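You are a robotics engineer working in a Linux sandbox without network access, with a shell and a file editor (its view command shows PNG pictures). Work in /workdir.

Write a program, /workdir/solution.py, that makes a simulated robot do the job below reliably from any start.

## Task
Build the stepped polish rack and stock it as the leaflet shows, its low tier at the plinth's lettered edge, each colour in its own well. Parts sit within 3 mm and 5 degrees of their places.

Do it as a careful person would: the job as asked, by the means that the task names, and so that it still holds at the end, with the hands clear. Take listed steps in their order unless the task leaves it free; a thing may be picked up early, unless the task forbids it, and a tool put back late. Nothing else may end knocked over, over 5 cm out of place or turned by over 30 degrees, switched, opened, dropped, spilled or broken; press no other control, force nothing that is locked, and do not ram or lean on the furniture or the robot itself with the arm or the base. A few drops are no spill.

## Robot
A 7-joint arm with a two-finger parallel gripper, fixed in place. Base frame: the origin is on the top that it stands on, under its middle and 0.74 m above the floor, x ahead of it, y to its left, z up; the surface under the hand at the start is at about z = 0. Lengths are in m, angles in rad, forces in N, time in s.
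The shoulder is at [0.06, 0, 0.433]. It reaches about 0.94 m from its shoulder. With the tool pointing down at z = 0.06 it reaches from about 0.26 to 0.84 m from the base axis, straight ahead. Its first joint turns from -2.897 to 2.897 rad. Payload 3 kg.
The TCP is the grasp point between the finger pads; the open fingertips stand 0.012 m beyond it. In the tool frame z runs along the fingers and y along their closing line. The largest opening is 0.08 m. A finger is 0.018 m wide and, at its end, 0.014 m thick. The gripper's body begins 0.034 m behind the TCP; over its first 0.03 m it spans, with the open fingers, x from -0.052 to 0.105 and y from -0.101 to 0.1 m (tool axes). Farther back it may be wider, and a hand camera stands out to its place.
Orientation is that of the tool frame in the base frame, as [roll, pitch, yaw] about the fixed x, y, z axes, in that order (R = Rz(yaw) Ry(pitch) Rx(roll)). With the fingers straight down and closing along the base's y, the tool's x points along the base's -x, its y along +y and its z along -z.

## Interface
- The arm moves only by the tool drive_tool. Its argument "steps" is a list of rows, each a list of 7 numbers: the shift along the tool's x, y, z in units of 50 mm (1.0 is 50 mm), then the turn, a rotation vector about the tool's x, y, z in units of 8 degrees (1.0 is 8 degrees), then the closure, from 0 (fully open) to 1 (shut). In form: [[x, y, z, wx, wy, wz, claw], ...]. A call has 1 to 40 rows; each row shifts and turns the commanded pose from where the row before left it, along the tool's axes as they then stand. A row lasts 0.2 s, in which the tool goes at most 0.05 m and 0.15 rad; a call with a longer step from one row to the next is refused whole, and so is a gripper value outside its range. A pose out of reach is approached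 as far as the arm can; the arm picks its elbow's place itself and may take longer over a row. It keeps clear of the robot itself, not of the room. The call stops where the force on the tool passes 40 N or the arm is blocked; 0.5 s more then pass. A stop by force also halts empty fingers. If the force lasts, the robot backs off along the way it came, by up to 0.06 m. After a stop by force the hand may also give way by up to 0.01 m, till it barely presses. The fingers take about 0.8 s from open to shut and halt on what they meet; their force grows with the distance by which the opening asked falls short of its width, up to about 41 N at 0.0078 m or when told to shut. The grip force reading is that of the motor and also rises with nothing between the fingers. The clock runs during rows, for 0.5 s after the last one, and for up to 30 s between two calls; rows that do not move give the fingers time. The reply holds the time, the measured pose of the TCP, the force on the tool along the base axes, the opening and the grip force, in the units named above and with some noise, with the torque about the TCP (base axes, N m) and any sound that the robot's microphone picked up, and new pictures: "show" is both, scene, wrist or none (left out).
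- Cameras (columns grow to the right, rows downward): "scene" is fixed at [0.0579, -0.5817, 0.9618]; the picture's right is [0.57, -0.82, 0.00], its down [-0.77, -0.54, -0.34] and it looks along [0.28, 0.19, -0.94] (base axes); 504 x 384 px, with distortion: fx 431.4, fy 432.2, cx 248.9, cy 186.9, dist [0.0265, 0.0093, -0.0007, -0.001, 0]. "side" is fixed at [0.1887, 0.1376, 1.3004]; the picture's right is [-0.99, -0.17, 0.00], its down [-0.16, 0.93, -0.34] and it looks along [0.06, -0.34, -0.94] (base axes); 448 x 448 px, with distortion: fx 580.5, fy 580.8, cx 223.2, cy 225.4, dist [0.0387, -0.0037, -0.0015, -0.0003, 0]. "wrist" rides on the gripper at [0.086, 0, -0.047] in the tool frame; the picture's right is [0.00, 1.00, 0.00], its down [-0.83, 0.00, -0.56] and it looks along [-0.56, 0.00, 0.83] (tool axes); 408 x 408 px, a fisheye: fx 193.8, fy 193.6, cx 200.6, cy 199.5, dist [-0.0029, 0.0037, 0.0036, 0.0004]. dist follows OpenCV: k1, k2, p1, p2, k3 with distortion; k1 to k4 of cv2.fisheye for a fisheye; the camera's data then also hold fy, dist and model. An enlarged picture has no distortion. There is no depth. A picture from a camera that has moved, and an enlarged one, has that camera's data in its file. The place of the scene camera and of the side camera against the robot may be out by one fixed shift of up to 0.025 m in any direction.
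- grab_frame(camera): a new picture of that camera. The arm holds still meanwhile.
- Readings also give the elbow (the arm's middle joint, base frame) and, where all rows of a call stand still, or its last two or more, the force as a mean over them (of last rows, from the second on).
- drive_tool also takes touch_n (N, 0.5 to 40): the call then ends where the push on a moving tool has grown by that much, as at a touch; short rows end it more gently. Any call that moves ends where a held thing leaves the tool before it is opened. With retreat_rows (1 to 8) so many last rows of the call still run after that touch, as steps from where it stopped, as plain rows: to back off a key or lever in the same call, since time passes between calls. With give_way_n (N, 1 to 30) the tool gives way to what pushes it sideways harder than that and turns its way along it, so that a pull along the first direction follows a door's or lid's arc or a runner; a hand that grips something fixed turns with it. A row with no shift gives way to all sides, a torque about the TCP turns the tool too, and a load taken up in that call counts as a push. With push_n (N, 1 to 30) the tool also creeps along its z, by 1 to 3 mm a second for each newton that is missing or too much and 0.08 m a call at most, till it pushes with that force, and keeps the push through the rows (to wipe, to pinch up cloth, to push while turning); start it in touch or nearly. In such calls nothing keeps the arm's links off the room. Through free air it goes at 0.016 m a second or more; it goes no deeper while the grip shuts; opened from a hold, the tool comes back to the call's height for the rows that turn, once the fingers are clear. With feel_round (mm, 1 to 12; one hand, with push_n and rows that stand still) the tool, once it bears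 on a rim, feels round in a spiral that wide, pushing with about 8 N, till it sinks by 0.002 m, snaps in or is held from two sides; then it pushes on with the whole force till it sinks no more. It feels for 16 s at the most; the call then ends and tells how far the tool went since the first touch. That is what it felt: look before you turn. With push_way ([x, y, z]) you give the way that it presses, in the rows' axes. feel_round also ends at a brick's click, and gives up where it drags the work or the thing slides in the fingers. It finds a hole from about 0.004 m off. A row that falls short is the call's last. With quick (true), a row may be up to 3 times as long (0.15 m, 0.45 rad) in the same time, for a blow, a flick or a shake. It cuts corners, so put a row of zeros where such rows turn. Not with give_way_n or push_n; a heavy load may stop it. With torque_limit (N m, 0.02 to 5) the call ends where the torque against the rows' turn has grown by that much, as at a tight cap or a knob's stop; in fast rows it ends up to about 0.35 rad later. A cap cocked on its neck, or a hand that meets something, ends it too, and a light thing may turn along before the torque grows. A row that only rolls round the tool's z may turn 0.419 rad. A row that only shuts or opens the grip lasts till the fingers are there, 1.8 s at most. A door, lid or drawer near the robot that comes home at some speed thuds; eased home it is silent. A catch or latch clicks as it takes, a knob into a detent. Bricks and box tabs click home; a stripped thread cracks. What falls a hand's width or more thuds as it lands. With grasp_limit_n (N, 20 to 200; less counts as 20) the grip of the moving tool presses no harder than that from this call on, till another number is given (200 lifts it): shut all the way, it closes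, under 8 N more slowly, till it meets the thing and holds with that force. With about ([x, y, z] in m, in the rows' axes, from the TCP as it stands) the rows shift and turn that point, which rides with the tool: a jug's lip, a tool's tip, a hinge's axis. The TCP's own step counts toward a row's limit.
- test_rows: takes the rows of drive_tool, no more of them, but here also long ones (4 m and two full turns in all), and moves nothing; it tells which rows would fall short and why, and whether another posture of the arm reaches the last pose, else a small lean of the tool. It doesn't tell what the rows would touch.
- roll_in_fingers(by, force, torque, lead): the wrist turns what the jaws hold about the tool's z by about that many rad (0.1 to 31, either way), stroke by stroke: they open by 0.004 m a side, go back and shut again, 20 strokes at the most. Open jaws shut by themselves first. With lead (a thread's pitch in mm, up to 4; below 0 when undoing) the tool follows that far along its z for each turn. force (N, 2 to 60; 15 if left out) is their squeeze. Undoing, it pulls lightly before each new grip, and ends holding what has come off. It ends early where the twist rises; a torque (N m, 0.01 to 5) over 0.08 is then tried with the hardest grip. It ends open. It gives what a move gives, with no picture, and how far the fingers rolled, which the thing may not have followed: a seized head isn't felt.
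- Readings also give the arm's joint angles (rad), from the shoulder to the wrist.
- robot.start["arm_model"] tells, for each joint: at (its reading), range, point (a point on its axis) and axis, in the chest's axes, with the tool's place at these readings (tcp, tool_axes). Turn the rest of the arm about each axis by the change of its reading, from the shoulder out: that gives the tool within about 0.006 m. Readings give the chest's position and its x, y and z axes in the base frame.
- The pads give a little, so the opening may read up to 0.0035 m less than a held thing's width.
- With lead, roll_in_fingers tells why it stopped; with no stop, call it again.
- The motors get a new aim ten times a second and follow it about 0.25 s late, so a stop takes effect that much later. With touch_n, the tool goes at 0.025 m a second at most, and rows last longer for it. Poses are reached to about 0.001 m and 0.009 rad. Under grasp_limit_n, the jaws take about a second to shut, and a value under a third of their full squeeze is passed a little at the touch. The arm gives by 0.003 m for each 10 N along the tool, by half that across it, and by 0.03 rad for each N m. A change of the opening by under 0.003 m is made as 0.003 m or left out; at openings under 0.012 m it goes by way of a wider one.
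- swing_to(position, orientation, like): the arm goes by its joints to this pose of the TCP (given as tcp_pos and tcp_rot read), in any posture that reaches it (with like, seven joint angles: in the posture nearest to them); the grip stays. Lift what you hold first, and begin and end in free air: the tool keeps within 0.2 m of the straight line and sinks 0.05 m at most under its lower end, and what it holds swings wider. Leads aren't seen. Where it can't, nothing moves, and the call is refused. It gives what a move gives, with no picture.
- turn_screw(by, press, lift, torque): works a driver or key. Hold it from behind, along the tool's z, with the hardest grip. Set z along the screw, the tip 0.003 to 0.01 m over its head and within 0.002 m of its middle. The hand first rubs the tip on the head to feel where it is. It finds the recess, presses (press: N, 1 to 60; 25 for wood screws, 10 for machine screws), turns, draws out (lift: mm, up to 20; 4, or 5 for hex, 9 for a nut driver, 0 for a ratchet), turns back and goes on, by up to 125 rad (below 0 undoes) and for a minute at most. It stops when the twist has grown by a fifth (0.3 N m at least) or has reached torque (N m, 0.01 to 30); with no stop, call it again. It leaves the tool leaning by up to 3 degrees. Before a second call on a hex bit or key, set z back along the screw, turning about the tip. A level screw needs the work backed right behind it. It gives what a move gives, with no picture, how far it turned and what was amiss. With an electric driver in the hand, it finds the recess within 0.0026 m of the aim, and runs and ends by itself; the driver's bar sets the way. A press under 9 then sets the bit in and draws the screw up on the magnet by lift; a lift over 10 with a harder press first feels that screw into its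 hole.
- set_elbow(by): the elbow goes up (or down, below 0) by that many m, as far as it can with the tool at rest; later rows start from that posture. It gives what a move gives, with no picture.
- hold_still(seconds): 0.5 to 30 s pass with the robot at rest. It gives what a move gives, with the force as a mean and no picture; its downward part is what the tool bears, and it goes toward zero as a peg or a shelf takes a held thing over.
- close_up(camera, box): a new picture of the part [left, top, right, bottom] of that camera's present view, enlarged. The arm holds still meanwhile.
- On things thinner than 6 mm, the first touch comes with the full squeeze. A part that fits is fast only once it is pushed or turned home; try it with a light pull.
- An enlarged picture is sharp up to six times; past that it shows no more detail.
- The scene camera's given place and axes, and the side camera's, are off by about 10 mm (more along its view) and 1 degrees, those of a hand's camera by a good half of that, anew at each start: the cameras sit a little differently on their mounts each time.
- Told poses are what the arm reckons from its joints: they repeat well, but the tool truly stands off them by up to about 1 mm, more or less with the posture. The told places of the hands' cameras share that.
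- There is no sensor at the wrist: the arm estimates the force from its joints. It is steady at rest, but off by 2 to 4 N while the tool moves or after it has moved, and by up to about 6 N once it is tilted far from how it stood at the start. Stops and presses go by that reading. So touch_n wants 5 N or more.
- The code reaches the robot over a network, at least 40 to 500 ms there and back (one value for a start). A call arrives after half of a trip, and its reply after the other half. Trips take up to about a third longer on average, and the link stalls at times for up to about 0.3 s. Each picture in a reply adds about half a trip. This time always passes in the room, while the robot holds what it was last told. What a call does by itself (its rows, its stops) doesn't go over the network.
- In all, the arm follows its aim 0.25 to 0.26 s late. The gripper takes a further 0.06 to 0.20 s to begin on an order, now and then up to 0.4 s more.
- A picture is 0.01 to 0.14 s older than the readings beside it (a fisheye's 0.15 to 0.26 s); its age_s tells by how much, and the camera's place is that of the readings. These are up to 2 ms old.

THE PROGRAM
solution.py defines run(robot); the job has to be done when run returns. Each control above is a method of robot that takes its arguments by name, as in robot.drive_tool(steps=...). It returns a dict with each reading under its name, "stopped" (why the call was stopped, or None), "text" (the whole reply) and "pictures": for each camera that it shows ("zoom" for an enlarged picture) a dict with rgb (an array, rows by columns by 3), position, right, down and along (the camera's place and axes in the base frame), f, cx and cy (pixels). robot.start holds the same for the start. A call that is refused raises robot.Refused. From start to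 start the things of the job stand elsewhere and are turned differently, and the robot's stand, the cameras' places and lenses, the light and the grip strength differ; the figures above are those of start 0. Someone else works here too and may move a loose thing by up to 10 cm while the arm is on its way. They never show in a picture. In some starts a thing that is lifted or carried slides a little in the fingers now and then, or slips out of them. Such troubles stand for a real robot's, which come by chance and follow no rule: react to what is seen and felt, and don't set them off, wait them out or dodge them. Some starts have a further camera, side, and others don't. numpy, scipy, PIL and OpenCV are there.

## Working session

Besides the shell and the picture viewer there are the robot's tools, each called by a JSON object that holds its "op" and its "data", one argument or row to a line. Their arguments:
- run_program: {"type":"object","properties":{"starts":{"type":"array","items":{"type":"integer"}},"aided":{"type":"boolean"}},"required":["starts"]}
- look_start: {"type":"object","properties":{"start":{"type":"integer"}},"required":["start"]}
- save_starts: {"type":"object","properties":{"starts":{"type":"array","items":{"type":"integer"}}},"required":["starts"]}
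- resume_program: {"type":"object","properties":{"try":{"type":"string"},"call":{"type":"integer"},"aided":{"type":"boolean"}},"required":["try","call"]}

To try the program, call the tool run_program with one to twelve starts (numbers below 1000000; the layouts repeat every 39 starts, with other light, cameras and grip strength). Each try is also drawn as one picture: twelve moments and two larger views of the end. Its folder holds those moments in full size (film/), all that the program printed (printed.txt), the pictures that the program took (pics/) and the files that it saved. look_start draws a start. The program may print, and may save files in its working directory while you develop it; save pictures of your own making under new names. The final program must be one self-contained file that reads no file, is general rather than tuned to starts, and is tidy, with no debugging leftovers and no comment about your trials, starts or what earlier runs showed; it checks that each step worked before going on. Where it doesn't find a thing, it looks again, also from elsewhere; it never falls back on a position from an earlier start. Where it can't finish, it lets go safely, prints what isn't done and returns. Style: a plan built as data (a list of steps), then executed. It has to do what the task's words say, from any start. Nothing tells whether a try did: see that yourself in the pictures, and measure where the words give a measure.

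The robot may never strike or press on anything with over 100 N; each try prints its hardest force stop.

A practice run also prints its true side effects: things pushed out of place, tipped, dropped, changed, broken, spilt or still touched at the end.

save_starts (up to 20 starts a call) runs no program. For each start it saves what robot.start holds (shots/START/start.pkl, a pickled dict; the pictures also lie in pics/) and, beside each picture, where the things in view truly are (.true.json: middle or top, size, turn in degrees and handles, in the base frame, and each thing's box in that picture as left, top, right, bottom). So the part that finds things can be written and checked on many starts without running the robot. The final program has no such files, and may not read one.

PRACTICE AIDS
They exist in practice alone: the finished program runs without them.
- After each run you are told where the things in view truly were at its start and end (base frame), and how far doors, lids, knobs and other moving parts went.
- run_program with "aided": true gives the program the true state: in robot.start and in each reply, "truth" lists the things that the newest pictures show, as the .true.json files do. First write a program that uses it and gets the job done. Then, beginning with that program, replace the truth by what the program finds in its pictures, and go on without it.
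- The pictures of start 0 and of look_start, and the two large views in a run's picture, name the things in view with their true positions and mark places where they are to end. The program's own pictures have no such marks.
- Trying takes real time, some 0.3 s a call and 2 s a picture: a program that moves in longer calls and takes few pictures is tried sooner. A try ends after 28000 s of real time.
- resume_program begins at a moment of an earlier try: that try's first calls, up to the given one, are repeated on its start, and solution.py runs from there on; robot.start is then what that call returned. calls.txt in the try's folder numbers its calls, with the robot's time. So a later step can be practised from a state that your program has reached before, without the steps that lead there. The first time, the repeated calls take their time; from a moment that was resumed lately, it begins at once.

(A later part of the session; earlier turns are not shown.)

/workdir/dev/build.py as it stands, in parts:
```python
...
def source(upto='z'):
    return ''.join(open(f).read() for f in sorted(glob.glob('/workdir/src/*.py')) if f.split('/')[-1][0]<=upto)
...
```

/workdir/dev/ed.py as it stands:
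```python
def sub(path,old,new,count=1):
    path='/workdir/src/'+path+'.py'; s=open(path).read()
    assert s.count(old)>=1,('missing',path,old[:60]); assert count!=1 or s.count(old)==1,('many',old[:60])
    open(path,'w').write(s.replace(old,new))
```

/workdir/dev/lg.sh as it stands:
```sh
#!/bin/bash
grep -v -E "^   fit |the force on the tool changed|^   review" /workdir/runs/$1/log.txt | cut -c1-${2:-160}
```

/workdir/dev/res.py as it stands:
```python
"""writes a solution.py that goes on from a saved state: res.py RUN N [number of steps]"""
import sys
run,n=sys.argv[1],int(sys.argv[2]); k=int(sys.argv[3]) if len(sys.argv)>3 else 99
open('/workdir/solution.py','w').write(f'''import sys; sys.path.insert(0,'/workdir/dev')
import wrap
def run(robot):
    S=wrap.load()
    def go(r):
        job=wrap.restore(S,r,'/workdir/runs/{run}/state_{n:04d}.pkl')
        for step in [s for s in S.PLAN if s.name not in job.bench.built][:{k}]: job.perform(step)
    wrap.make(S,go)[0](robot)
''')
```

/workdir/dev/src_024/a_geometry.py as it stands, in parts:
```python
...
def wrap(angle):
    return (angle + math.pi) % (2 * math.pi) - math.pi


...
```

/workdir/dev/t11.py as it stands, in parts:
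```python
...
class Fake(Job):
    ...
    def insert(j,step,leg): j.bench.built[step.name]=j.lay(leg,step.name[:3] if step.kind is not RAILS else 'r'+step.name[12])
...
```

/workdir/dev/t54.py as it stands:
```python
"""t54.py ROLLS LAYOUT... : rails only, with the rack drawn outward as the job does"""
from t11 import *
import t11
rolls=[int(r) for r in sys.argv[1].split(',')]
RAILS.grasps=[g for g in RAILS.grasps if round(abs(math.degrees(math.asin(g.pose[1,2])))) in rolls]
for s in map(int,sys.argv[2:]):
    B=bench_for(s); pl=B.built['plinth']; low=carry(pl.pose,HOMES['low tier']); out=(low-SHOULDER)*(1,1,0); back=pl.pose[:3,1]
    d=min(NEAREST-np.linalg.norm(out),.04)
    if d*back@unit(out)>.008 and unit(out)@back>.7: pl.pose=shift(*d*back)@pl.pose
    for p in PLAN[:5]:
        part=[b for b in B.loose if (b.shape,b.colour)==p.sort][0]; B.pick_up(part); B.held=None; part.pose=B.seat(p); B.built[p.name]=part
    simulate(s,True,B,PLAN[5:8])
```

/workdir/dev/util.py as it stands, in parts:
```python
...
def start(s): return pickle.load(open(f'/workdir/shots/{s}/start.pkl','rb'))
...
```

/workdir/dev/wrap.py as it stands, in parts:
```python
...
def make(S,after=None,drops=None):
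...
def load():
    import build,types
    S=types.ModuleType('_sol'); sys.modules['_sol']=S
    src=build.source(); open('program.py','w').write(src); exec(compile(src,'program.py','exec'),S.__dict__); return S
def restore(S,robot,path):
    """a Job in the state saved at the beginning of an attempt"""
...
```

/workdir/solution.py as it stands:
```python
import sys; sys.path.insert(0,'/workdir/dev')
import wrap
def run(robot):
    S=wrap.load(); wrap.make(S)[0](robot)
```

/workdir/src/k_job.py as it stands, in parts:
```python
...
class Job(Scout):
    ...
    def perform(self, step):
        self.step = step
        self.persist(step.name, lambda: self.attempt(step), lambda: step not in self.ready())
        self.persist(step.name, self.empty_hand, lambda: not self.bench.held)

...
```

View /workdir/start0/pics/000_scene.png

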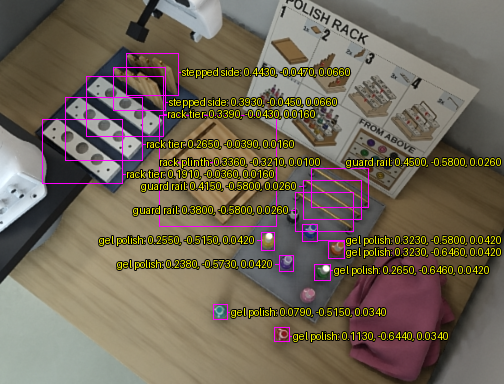

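```bash
cd /workdir/dev; python3 - <<'EOF'
from ed import sub
sub('i_routes','SLACK = 4.5 * MM','SLACK = 6 * MM')
sub('g_plan','(reach + 3) / 2.5','((reach + 3) / 4.5) ** 2')
sub('g_plan','(-3, 0, 4, 7.5)','(-3, 0, 3.5, 7.5)')
sub('k_job','3 * SLACK * (kind is RAILS)','2.4 * SLACK * (kind is RAILS)')
sub('k_job','''        touched = bool(self.arm.stopped)
        allowed = 3 * MM if touched else 0.6 * kind.depth
''','''        touched = bool(self.arm.stopped)
        allowed = 3 * MM if touched else 0.65 * kind.depth
''')
sub('k_job','off[:, 2].max() < 0.6 * kind.depth','off[:, 2].max() < max(short, 0) + 4.5 * MM')
EOF
export OMP_NUM_THREADS=1; (timeout 500 python3 t54.py 0,5,10 0 1 2 3 4 5 6 8 10  > /tmp/a.txt 2>&1 &  timeout 500 python3 t54.py 0,5,10 11 12 21 23 24 27 28 30 35 > /tmp/b.txt 2>&1; wait); cat /tmp/a.txt /tmp/b.txt; cd ..; dev/lg.sh 024_start44 | sed -n '/#7[0-9][0-9] t=/,$p' | head -40; ls runs/024_start44/state_07*
```

```text
0 3s rl[15,3.5]:3.6+1.0+2.3/w4,2°/5,-2/14p,28 rm[15,-3.0]:1.3+1.1+0.2/w4,2°/0,8/31,29 rt[15,-3.0]:1.3+1.0+0.2/w4,2°/0,8/29,34
1 6s rl[15,3.5]:3.6+1.0+3.4/w4,2°/5,-2/21,17p rm[15,-3.0]:1.3+1.2+1.3/w4,2°/0,8/15p,16pp rt[15,0.0]:1.9+0.5+0.2/w4,2°/3,11/11p,29
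2 3s rl[15,3.5]:3.6+1.0+2.4/w4,2°/3,-2/17p,28 rm[15,0.0]:1.9+0.7+0.3/w4,2°/3,8/37,26 rt[45,-3.0]:2.2+0.3+0.3/w4,0°/9,8/29,32
3 3s rl[15,3.5]:3.6+1.0+2.6/w4,2°/5,-2/20,30 rm[30,0.0]:1.4+0.8+0.2/w4,0°/5,8/29,30 rt[15,0.0]:1.9+1.6+0.2/w4,2°/0,11/26,27
4 3s rl[15,3.5]:3.6+1.0+2.3/w4,2°/5,-2/13p,28 rm[30,0.0]:1.4+0.7+0.2/w4,0°/5,8/38,27 rt[30,3.5]:4.1+2.6+1.0/w4,2°/-2,15/31,21p
5 3s rl[15,3.5]:3.6+1.0+2.5/w4,2°/5,-2/14p,29 rm[15,-3.0]:1.3+1.1+0.3/w4,2°/0,8/35,28 rt[15,0.0]:1.9+0.6+0.2/w4,2°/3,11/32,28
6 15s rl[15,3.5]:3.6+1.1+3.8/w4,2°/5,-2/26,8pp rm[-1,-2.9]:3.4+1.6+0.8/w4,12°/0,6/15p,16ppp rt[15,0.0]:1.9+1.5+0.7/w4,2°/0,11/12pp,22
8 6s rl[15,3.5]:3.6+1.0+3.4/w4,2°/5,-2/21,17p rm[30,-3.0]:1.0+1.0+1.3/w4,0°/5,8/15p,14pp rt[15,-3.0]:1.3+1.0+0.5/w4,2°/0,8/12p,30
10 8s rl[15,3.5]:3.6+1.1+3.3/w4,2°/5,-2/28,15ppp rm[30,-3.0]:2.0+1.2+1.0/w4,2°/0,8/15p,17pp rt[15,-3.0]:1.3+0.8+0.2/w4,2°/1,8/12p,28
11 7s rl[15,3.5]:3.6+1.0+3.2/w4,2°/5,-2/21,15pp rm[45,-3.0]:2.2+0.9+0.7/w4,0°/5,8/15p,19pp rt[0,-3.0]:3.2+1.3+0.9/w4,2°/0,8/29,21p
12 3s rl[15,3.5]:3.6+1.0+2.4/w4,2°/3,-2/17p,27 rm[15,0.0]:1.9+0.7+0.2/w4,2°/3,8/29,27 rt[15,0.0]:1.9+1.1+0.2/w4,2°/1,11/27,27
21 6s rl[15,3.5]:3.6+0.9+2.3/w4,2°/6,-2/31,29 rm[15,-3.0]:0.3+0.5+0.4/w4,0°/6,8/34,28pp rt[15,3.5]:6.6+0.4+3.6/w4,2°/-4,15/32,26
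23 5s rl[15,3.5]:3.6+1.0+2.7/w4,2°/6,-2/16,15p rm[30,-3.0]:1.0+1.0+0.7/w4,0°/5,8/15p,15pp rt[30,-3.0]:2.0+1.2+1.0/w4,2°/0,8/11p,21p
24 17s rl[15,3.5]:3.6+1.0+3.4/w4,2°/5,-2/27,15pp rm[29,-2.9]:3.2+1.2+0.6/w4,12°/5,7/15p,25p rt[15,-3.0]:1.3+1.0+0.6/w4,2°/0,8/23,16
27 10s rl[15,3.5]:3.6+1.0+3.4/w4,2°/5,-2/21,14p rm[15,-3.0]:1.3+1.2+1.1/w4,2°/0,8/15p,16pp rt[15,0.0]:1.9+0.5+0.2/w4,2°/3,11/12p,32
28 10s rl[15,3.5]:3.6+0.9+3.2/w4,2°/5,-2/27,15pp rm[15,-3.0]:1.3+1.2+0.9/w4,2°/0,8/15p,16pp rt[15,0.0]:1.9+2.0+0.2/w4,2°/-1,11/12p,26
30 6s rl[15,3.5]:3.6+0.9+2.6/w4,2°/5,-2/45,29 rm[30,-3.0]:1.0+1.2+0.7/w4,0°/4,8/20,16p rt[15,7.5]:7.0+2.2+2.9/w4,2°/-2,18/11p,20
35 17s rl[15,3.5]:3.6+1.0+3.3/w4,2°/4,-2/35,15pp rm[15,0.0]:3.9+1.3+0.6/w4,12°/2,7/15p,24p rt[30,-3.0]:2.0+3.7+0.3/w4,2°/0,8/22,22
STEP rail of the middle tier #725 t=826
   guesses [(array([ 431., -582.,   23.]), np.float64(0.74), 457), (array([ 431., -582.,   22.]), np.float64(0.73), 457), (array([ 429., -582.,   23.]), np.floa
   examined [ 430.08 -582.03   22.03] [ 0.02 -1.   -0.  ] 0.69 509
   TRUTH guard rail [ 430. -583.   23.] yaw 90.0 tilt 90 [0.02, 0.025] nearest known 1 mm
STEP rail of the middle tier #742 t=873
   rack share 0.85 of 3812
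   seated? low tier [-0.07  0.39 -0.47 15.15 -2.79  4.32] 0.89 1098
   seated? middle tier [ 0.04  0.24 -0.45  2.29 -2.55 -4.41] 0.98 1232
   seated? top tier [ 0.01  0.73 -0.34  1.85 -4.31 -2.79] 0.98 890
STEP rail of the middle tier #750 t=883
  take #750 t=883 rail  [ 430.08 -582.03   22.03] w 5 tool z [-0.    0.97  0.24] at [ 70.   -11.18  14.09] cost 2.3 0.6 [-1.09  1.06  0.    1.34  0.35  0.64  1.
   confirm [ 0.56 -0.41  1.89] 0.63 
   #757 off goal by 1.0 mm 0.005 rad [ 0.48  0.33 -0.82] [-1.16  1.11  0.09  1.33  0.47  0.58  1.62]
   took w 3.5 F 29.3
   grip slid [  2.45   1.45  -3.52 301.79 111.1  143.  ] w 3.8 sup 0.83
   lowered: short 1.4 [-1.4, 0.1, 4.7]
   #773 off goal by 1.8 mm 0.002 rad [-0.32 -0.43 -1.75] [ 0.85  0.71 -0.42  2.72  0.04  0.15  0.13]
   #774 off goal by 2.4 mm 0.002 rad [0.53 0.23 2.34] [ 0.95  0.61 -0.49  2.77  0.02  0.21  0.15]
STEP rail of the middle tier #774 t=925
  take #774 t=925 rail  [358.53 -41.91  10.73] w 5 tool z [-0.    0.88 -0.47] at [-70.   -11.81  22.62] cost 5.0 5.2 [-0.37  0.44  0.03  2.63  2.3   0.43 -3.05]
   confirm [-1.76 -0.28 -0.2 ] 0.56 
PRINT rail of the middle tier: the part has shifted
STEP rail of the middle tier #781 t=934
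  take #781 t=934 rail  [356.77 -42.18  10.53] w 5 tool z [0.24 0.97 0.  ] at [ -2.93 -10.93  34.49] cost 0.6 0.2 [-0.82  0.47  0.38  2.86 -0.3   0.02 -2.09]
   confirm [ 0.45  0.5  -0.24] 0.62 
   took w 3.8 F 29.2
   grip slid [-0.67 -0.01 -0.23  7.87 31.17 -0.58] w 3.8 sup 0.97
   lowered: short 0.9 [-0.5, -0.6, 2.3]
STEP rail of the middle tier #803 t=963
  take #803 t=963 rail  [358.53 -41.91  10.73] w 5 tool z [-0.    0.88 -0.47] at [-70.   -11.81  22.62] cost 4.7 5.2 [-0.39  0.44  0.04  2.63  2.3   0.43 -3.06]
   confirm [-0.21 -0.49 -0.2 ] 0.54 
PRINT rail of the middle tier: the part has shifted
STEP rail of the middle tier #810 t=972
  take #810 t=972 rail  [358.32 -42.4   10.52] w 5 tool z [ 0.    0.88 -0.47] at [ 70.   -12.16  26.62] cost 5.2 6.1 [ 0.46  0.4  -0.31  2.85  2.78  0.62 -2.98]
   confirm [ 0.3  -0.66  0.09] 0.56 
   took w 3.5 F 29.2
   grip slid [  0.58   0.    -0.9   -0.47 -23.38   3.05] w 3.5 sup 0.74
   rack share 0.84 of 1411
   lowered: short -0.4 [0.8, 1.3, 4.0]
   grip slid [ 10.99   0.81  -8.58  33.29 -22.69  47.29] w 3.5 sup 0.83
runs/024_start44/state_0725.pkl
runs/024_start44/state_0742.pkl
runs/024_start44/state_0750.pkl
runs/024_start44/state_0774.pkl
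runs/024_start44/state_0781.pkl
```

```bash
cd /workdir; python3 dev/res.py 024_start44 750 2; python3 -c "
import sys; sys.path.insert(0,'dev'); import build; compile(build.source(),'x','exec')"
```

```text
(no output)
```

{"op": "resume_program", "data": {
  "try": "024_start44",
  "call": 750,
  "aided": true
}}

```text
start 44: the program ran to its end; ended at 1017 s after 89 calls; force stops 0; side effects: none; picture: runs/025_start44/film.png
truly, at the start (base frame, m): rack plinth middle [0.327, -0.317, 0.01], turned -144.0 degrees; stepped side middle [0.405, -0.04, 0.066], turned 180.0 degrees; stepped side middle [0.455, -0.04, 0.066], turned 180.0 degrees; rack tier middle [0.203, -0.04, 0.016], turned -90.0 degrees; guard rail middle [0.38, -0.58, 0.026], turned -90.0 degrees; gel polish middle [0.128, -0.544, 0.034], turned -88.0 degrees; gel polish middle [0.323, -0.646, 0.042], turned -90.0 degrees; gel polish middle [0.265, -0.514, 0.042], turned -90.0 degrees; rack tier middle [0.277, -0.04, 0.016], turned -90.0 degrees; guard rail middle [0.415, -0.58, 0.026], turned -90.0 degrees; gel polish middle [0.253, -0.658, 0.042], turned -135.0 degrees; gel polish middle [0.207, -0.514, 0.042], turned -90.0 degrees; gel polish middle [0.323, -0.58, 0.042], turned -90.0 degrees; rack tier middle [0.351, -0.04, 0.016], turned -90.0 degrees; guard rail middle [0.45, -0.58, 0.026], turned -90.0 degrees; gel polish middle [0.257, -0.585, 0.042], turned 158.0 degrees
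truly, at the end (base frame, m): rack plinth middle [0.327, -0.317, 0.01], turned -144.0 degrees; stepped side middle [0.396, -0.267, 0.065], turned -144.0 degrees; stepped side middle [0.258, -0.368, 0.065], turned -144.0 degrees; rack tier middle [0.357, -0.358, 0.119], turned -144.0 degrees; guard rail middle [0.317, -0.305, 0.098], turned 36.0 degrees; gel polish middle [0.128, -0.544, 0.034], turned -88.0 degrees; gel polish middle [0.323, -0.646, 0.042], turned -90.0 degrees; gel polish middle [0.265, -0.514, 0.042], turned -90.0 degrees; rack tier middle [0.327, -0.318, 0.084], turned -144.0 degrees; guard rail middle [0.287, -0.265, 0.063], turned -144.0 degrees; gel polish middle [0.253, -0.658, 0.042], turned -135.0 degrees; gel polish middle [0.207, -0.514, 0.042], turned -90.0 degrees; gel polish middle [0.323, -0.58, 0.042], turned -90.0 degrees; rack tier middle [0.297, -0.277, 0.049], turned -144.0 degrees; guard rail middle [0.45, -0.58, 0.026], turned -90.0 degrees; gel polish middle [0.257, -0.585, 0.042], turned 158.0 degrees
rail of the low tier: the part is not where it was
```

```bash
cd /workdir; dev/lg.sh 025_start44 200
```

```text
STEP rail of the low tier #0 t=0
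  take #0 t=0 rail  [ 430.08 -582.03   22.03] w 5 tool z [-0.  1.  0.] at [70.   -7.43 21.  ] cost 2.7 0.2 [-1.05  1.13  0.    1.19 -0.01  0.82 -1.04]
   confirm [-0.25  2.95 -0.08] 0.30 
PRINT rail of the low tier: the part is not where it was
STEP rail of the low tier #6 t=890
   guesses [(array([ 414., -583.,   38.]), np.float64(0.6), 533), (array([ 414., -583.,   38.]), np.float64(0.6), 533), (array([ 414., -583.,   38.]), np.float64(0.6), 533), (array([ 418., -584.,   37
   examined [ 414.3  -583.32   38.89] [ 0.   -0.01  1.  ] 0.81 769
STEP rail of the low tier #23 t=944
  take #23 t=944 rail  [ 414.3  -583.32   38.89] w 5 tool z [ 0.    0.09 -1.  ] at [15.   -0.31 37.99] cost 0.2 2.5 [-1.    0.84 -0.    1.64 -0.1   0.7   0.64]
   confirm [-0.37 -0.15 -0.4 ] 0.82 
   took w 4.2 F 29.0
   grip slid [ -0.29  -0.29  -1.33 -79.11  -3.47  -0.27] w 4.2 sup 0.85
   rack share 0.85 of 1013
   lowered: short 6.4 [-0.2, 0.2, 2.4]
   grip slid [  0.42  -0.43  -3.2  -75.66 -11.51   0.6 ] w 4.2 sup 0.65
   is_in False 6.4 [0.11 0.41 4.51] [0.25 0.23 4.98]
   rack share 0.82 of 1305
   seated? rail of the low tier [-0.34  1.2  -0.15 40.82  7.29  1.71] 0.80 164
STEP rail of the middle tier #58 t=984
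  take #58 t=984 rail  [ 380.12 -579.64   25.2 ] w 5 tool z [ 0.   -0.09 -1.  ] at [15.   0.  34.5] cost 1.9 0.3 [-1.08  0.89  0.02  1.6  -0.15  0.7  -2.53]
   #59 off goal by 1.0 mm 0.003 rad [ 0.82 -0.51 -0.29] [-0.8  -0.08 -0.27  2.68 -0.15  0.01 -1.95]
   confirm [ 0.31 -0.47  0.14] 0.77 
   took w 4.2 F 29.0
   grip slid [  1.03   0.09  -1.32  68.44 -11.41  -0.06] w 4.2 sup 0.94
   rack share 0.85 of 1075
   #79 off goal by 1.0 mm 0.006 rad [ 0.6  -0.72 -0.42] [-0.95  0.31  0.03  2.68 -0.    0.18 -1.55]
   lowered: short -1.4 [0.6, 0.7, 1.3]
   rack share 0.79 of 1518
   seated? rail of the middle tier [-0.51  1.08 -0.1  38.18 10.87  3.41] 0.72 143
goal errors (50, 90, 99 %) [[0.5719266878651796, 0.7852165371892994, 1.0130313085279996], [3.4224856311497627, 4.79798834277908, 6.757678935569102]]
real 229 s, cpu 42, rss 230 MB, clock 1017, calls 89
```

```bash
cd /workdir; for f in runs/02[345]_*/log.txt; do awk '/^  take .* rail/{t=$0; n=0; next} /^  take/{t=""} /grip slid/{if(t!=""&&n==0){match(t,/tool z .*cost/); s=substr(t,RSTART,RLENGTH); g=$0; n=1}} /lowered/{if(t!=""&&n==1){print s, g, $3; n=2}}' $f; done | sed 's/  */ /g' | sort
```

```text
tool z [ 0. -0. -1.] at [ 0. 0. 42.] cost grip slid [ 1.03 -0. -1.71 -0.03 -1.3 -0.35] w 3.9 sup 0.87 -0.7
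tool z [ 0. -0. -1.] at [ 0. 0. 42.] cost grip slid [ 1.41 -0. -0.39 8. -2.02 -2.24] w 4.1 sup 0.94 5.2
tool z [ 0. -0. -1.] at [ 0. 0. 42.] cost grip slid [ 1.97 0. 0.07 -19.82 -4.82 0.36] w 4.2 sup 0.89 9.8
tool z [ 0. -0. -1.] at [ 0. 0. 42.] cost grip slid [-0.4 0. 0.18 -8.34 -0.91 0.81] w 4.3 sup 0.89 -0.4
tool z [ 0. -0. -1.] at [30. 0. 34.5] cost grip slid [ 1.14 -0.01 -0.96 -7.57 -4.21 -3.07] w 4.0 sup 0.91 -0.0
tool z [ 0. -0.09 -1. ] at [ 0. 0. 34.5] cost grip slid [-1.01 0.02 -0.56 25.22 6.09 -0.73] w 4.3 sup 0.93 -0.3
tool z [ 0. -0.09 -1. ] at [ 0. 0.65 41.97] cost grip slid [ 0.25 -0.02 0.67 29.58 3.01 -2.01] w 4.3 sup 0.93 -0.3
tool z [ 0. -0.09 -1. ] at [ 0. 0.65 41.97] cost grip slid [ 0.85 0.45 -1.09 49.66 2.78 -0.19] w 4.2 sup 0.91 -0.8
tool z [ 0. -0.09 -1. ] at [ 0. 0.65 41.97] cost grip slid [ 1.22 0.45 -0.94 61.51 1.01 -3.49] w 4.1 sup 0.93 0.4
tool z [ 0. -0.09 -1. ] at [ 0. 0.65 41.97] cost grip slid [ 1.23 0.64 -4.77 51.85 0.23 -0.16] w 4.2 sup 0.91 -4.4
tool z [ 0. -0.09 -1. ] at [ 0. 0.65 41.97] cost grip slid [ 1.37 0.41 -0.22 65.85 -4.61 -0.16] w 4.2 sup 0.89 9.9
tool z [ 0. -0.09 -1. ] at [ 0. 0.65 41.97] cost grip slid [ 1.49 0.42 -0.92 35.74 -0.59 -1.06] w 4.0 sup 0.93 -0.8
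tool z [ 0. -0.09 -1. ] at [ 0. 0.65 41.97] cost grip slid [ 1.96 0.05 -1.79 30.46 0.6 -1.61] w 4.4 sup 0.92 -1.9
tool z [ 0. -0.09 -1. ] at [ 0. 0.65 41.97] cost grip slid [ 1.98 0.38 0.25 57.81 -1.66 0.89] w 4.2 sup 0.87 10.1
tool z [ 0. -0.09 -1. ] at [ 0. 0.65 41.97] cost grip slid [-0.29 0.02 -0.55 39.05 4.88 -1.07] w 4.3 sup 0.91 -0.8
tool z [ 0. -0.09 -1. ] at [ 0. 0.65 41.97] cost grip slid [-0.69 0.39 0.13 51.82 -0.51 -4.65] w 4.3 sup 0.80 0.5
tool z [ 0. -0.09 -1. ] at [-15. 0.35 38.48] cost grip slid [-0.69 0.02 -0.9 24.44 -5.66 -2.51] w 4.0 sup 0.70 -1.4
tool z [ 0. -0.09 -1. ] at [15. 0. 34.5] cost grip slid [ 1.03 0.09 -1.32 68.44 -11.41 -0.06] w 4.2 sup 0.94 -1.4
tool z [ 0. -0.17 -0.98] at [ 0. 0. 34.5] cost grip slid [ -2.62 -0.01 -0.21 -48.78 3.33 -0.22] w 4.2 sup 0.77 10.5
tool z [ 0. 0.09 -1. ] at [ 0. -0.35 38.48] cost grip slid [ 1.28 -0.25 -0.6 -54.47 -2.8 -4.14] w 4.3 sup 0.93 -0.7
tool z [ 0. 0.09 -1. ] at [ 0. -0.35 38.48] cost grip slid [ 2.51 -0.06 -1.88 -30.18 -3.44 0.46] w 4.4 sup 0.92 -1.0
tool z [ 0. 0.09 -1. ] at [ 0. -0.65 41.97] cost grip slid [ -1.32 -0.71 -2.95 -106.47 60.49 -3.46] w 4.2 sup 0.79 4.5
tool z [ 0. 0.09 -1. ] at [ 0. -0.65 41.97] cost grip slid [ 1.14 -0.47 -1.16 -67.27 -3.92 -1.4 ] w 3.8 sup 0.91 1.1
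tool z [ 0. 0.09 -1. ] at [ 0. -0.65 41.97] cost grip slid [ 1.58 -0.5 -1.07 -96.57 0.61 -0.93] w 4.2 sup 0.83 9.2
tool z [ 0. 0.09 -1. ] at [ 0. -0.65 41.97] cost grip slid [ 1.69 -0.44 -0.76 -54.45 -0.67 -3.67] w 4.1 sup 0.93 -0.8
tool z [ 0. 0.09 -1. ] at [ 0. -0.65 41.97] cost grip slid [ 2.43 -0.01 -0.26 -24.44 2.37 -0.13] w 4.1 sup 0.89 0.8
tool z [ 0. 0.09 -1. ] at [ 0. -0.65 41.97] cost grip slid [-1.53 0. 0.57 4.74 -1.97 -2.05] w 4.3 sup 0.91 11.0
tool z [ 0. 0.09 -1. ] at [15. -0.31 37.99] cost grip slid [ -0.29 -0.29 -1.33 -79.11 -3.47 -0.27] w 4.2 sup 0.85 6.4
tool z [ 0. 0.8 -0.61] at [-70. -12.08 28.27] cost grip slid [ 0.26 -0.02 0.98 27.49 -137.7 14.33] w 3.3 sup 0.91 -0.8
tool z [ 0. 0.88 -0.47] at [ 70. -12.16 26.62] cost grip slid [ 0.58 0. -0.9 -0.47 -23.38 3.05] w 3.5 sup 0.74 -0.4
tool z [ 0.21 -0.09 -0.97] at [ 0. 0. 34.5] cost grip slid [ 0.75 0.04 -1.41 37.45 26.24 -10.95] w 4.1 sup 0.72 -2.0
tool z [-0. 0.8 -0.6] at [-70. -12.33 28.21] cost grip slid [ 5.35 -0.14 -2.05 1.01 -15.32 -26.03] w 3.3 sup 0.85 13.2
tool z [-0. 0.97 0.24] at [ 70. -11.18 14.09] cost grip slid [ 2.45 1.45 -3.52 301.79 111.1 143. ] w 3.8 sup 0.83 1.4
tool z [-0. 1. -0.07] at [ 70. -11.06 21.53] cost grip slid [ 6.41 -0.42 -5.01 -20.39 29.69 -49.04] w 3.5 sup 0.89 -5.0
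tool z [-0.21 -0. -0.98] at [ 1.56 0. 41.84] cost grip slid [ 0.78 0. -0.74 6.99 1.95 -3.91] w 4.1 sup 0.89 0.0
tool z [-0.21 -0. -0.98] at [ 1.56 0. 41.84] cost grip slid [ 3.73 0.01 -2.35 13.09 3.78 -4.98] w 3.9 sup 0.90 0.1
tool z [-0.25 -0.78 -0.58] at [48.03 8.81 41.07] cost grip slid [ -1.65 -0.04 -3.64 -17.81 4.58 -4.29] w 3.7 sup 0.56 -5.9
tool z [0.24 0.97 0. ] at [ -2.93 -10.93 34.49] cost grip slid [-0.67 -0.01 -0.23 7.87 31.17 -0.58] w 3.8 sup 0.97 0.9
```

```bash
cd /workdir/dev; python3 - <<'EOF'
from ed import sub
sub('k_job','allowed = 3 * MM if touched else 0.65 * kind.depth','allowed = 3 * MM if touched else kind.depth - 3 * MM')
sub('k_job','off[:, 2].max() < max(short, 0) + 4.5 * MM','off[:, 2].max() < np.clip(short, 0, 0.005) + 4.5 * MM')
EOF
cat > res.py <<'EOF'
"""writes a solution.py that goes on from the nearest of some saved states: res.py RUN:N ... [steps=k] [drop=p]"""
import sys
opt=dict(a.split('=') for a in sys.argv[1:] if '=' in a); k=int(opt.get('steps',99)); p=float(opt.get('drop',0))
paths=['/workdir/runs/%s/state_%04d.pkl'%(a.split(':')[0],int(a.split(':')[1])) for a in sys.argv[1:] if ':' in a]
open('/workdir/solution.py','w').write(f'''import sys,pickle; sys.path.insert(0,'/workdir/dev')
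import wrap, numpy as np
def run(robot):
    S=wrap.load()
    path=min({paths},key=lambda p:np.linalg.norm(pickle.load(open(p,'rb'))['goal'][:3,3]-robot.start['tcp_pos']))
    def go(r):
        job=wrap.restore(S,r,path)
        for step in [s for s in S.PLAN if s.name not in job.bench.built][:{k}]: job.perform(step)
    wrap.make(S,go,{dict(side=p,tier=p,rail=p,bottle=p) if p else None})[0](robot)
''')
EOF
cd ..; for r in 024_start43 024_start123 024_start141 024_start41; do grep -m1 "STEP rail of the low" runs/$r/log.txt; done; cat dev/dropsol.py
```

```text
STEP rail of the low tier #240 t=385
STEP rail of the low tier #192 t=324
STEP rail of the low tier #192 t=355
STEP rail of the low tier #223 t=435
import sys; sys.path.insert(0,'/workdir/dev')
import wrap
def run(robot):
    S=wrap.load(); wrap.make(S,None,dict(side=.5,tier=.4,rail=.4,bottle=.2))[0](robot)
```

```bash
cd /workdir; python3 dev/res.py 024_start43:240 024_start123:192 024_start141:192 024_start41:223 steps=3 drop=1
```

```text
(no output)
```

{"op": "resume_program", "data": {
  "try": "024_start43",
  "call": 240,
  "aided": true
}}

```text
start 43: the program ran to its end; ended at 1532 s after 720 calls; force stops 0; side effects: none; picture: runs/026_start43/film.png
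truly, at the start (base frame, m): rack plinth middle [0.326, -0.209, 0.01], turned 75.0 degrees; stepped side middle [0.405, 0.06, 0.066], turned -180.0 degrees; stepped side middle [0.455, 0.06, 0.066], turned -180.0 degrees; rack tier middle [0.203, 0.06, 0.016], turned -90.0 degrees; guard rail middle [0.387, -0.491, 0.026], turned -91.0 degrees; gel polish middle [0.135, -0.465, 0.034], turned -38.0 degrees; gel polish middle [0.298, -0.556, 0.042], turned -4.0 degrees; gel polish middle [0.273, -0.423, 0.042], turned -91.0 degrees; rack tier middle [0.277, 0.06, 0.016], turned -90.0 degrees; guard rail middle [0.422, -0.491, 0.026], turned -91.0 degrees; gel polish middle [0.253, -0.561, 0.042], turned -14.0 degrees; gel polish middle [0.215, -0.422, 0.042], turned -91.0 degrees; gel polish middle [0.356, -0.498, 0.042], turned 85.0 degrees; rack tier middle [0.351, 0.06, 0.016], turned -90.0 degrees; guard rail middle [0.457, -0.492, 0.026], turned -91.0 degrees; gel polish middle [0.231, -0.484, 0.042], turned -160.0 degrees
truly, at the end (base frame, m): rack plinth middle [0.326, -0.209, 0.01], turned 75.0 degrees; stepped side middle [0.304, -0.292, 0.065], turned 75.0 degrees; stepped side middle [0.347, -0.127, 0.065], turned 75.0 degrees; rack tier middle [0.277, -0.197, 0.119], turned 75.0 degrees; guard rail middle [0.338, -0.468, 0.017], turned -143.0 degrees; gel polish middle [0.135, -0.465, 0.034], turned -38.0 degrees; gel polish middle [0.298, -0.556, 0.042], turned -4.0 degrees; gel polish middle [0.273, -0.423, 0.042], turned -91.0 degrees; rack tier middle [0.374, -0.222, 0.049], turned 76.0 degrees; guard rail middle [0.388, -0.226, 0.063], turned -104.0 degrees; gel polish middle [0.253, -0.561, 0.042], turned -14.0 degrees; gel polish middle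 [0.215, -0.422, 0.042], turned -91.0 degrees; gel polish middle [0.356, -0.498, 0.042], turned 85.0 degrees; rack tier middle [0.325, -0.21, 0.084], turned 75.0 degrees; guard rail middle [0.341, -0.215, 0.098], turned -105.0 degrees; gel polish middle [0.231, -0.484, 0.042], turned -160.0 degrees
rail of the low tier: the part slipped out of the fingers
rail of the low tier: the part is not where it was
rail of the low tier: the part does not go in
rail of the low tier: the part does not go in
rail of the middle tier: the part slipped out of the fingers
rail of the middle tier: the part does not go in
rail of the middle tier: the part is not where it was
rail of the top tier: the fingers met something
rail of the top tier: the fingers met something
rail of the top tier: the part slipped out of the fingers
rail of the top tier: the part has shifted
rail of the top tier: there is no way to take the part as it seems to lie
```

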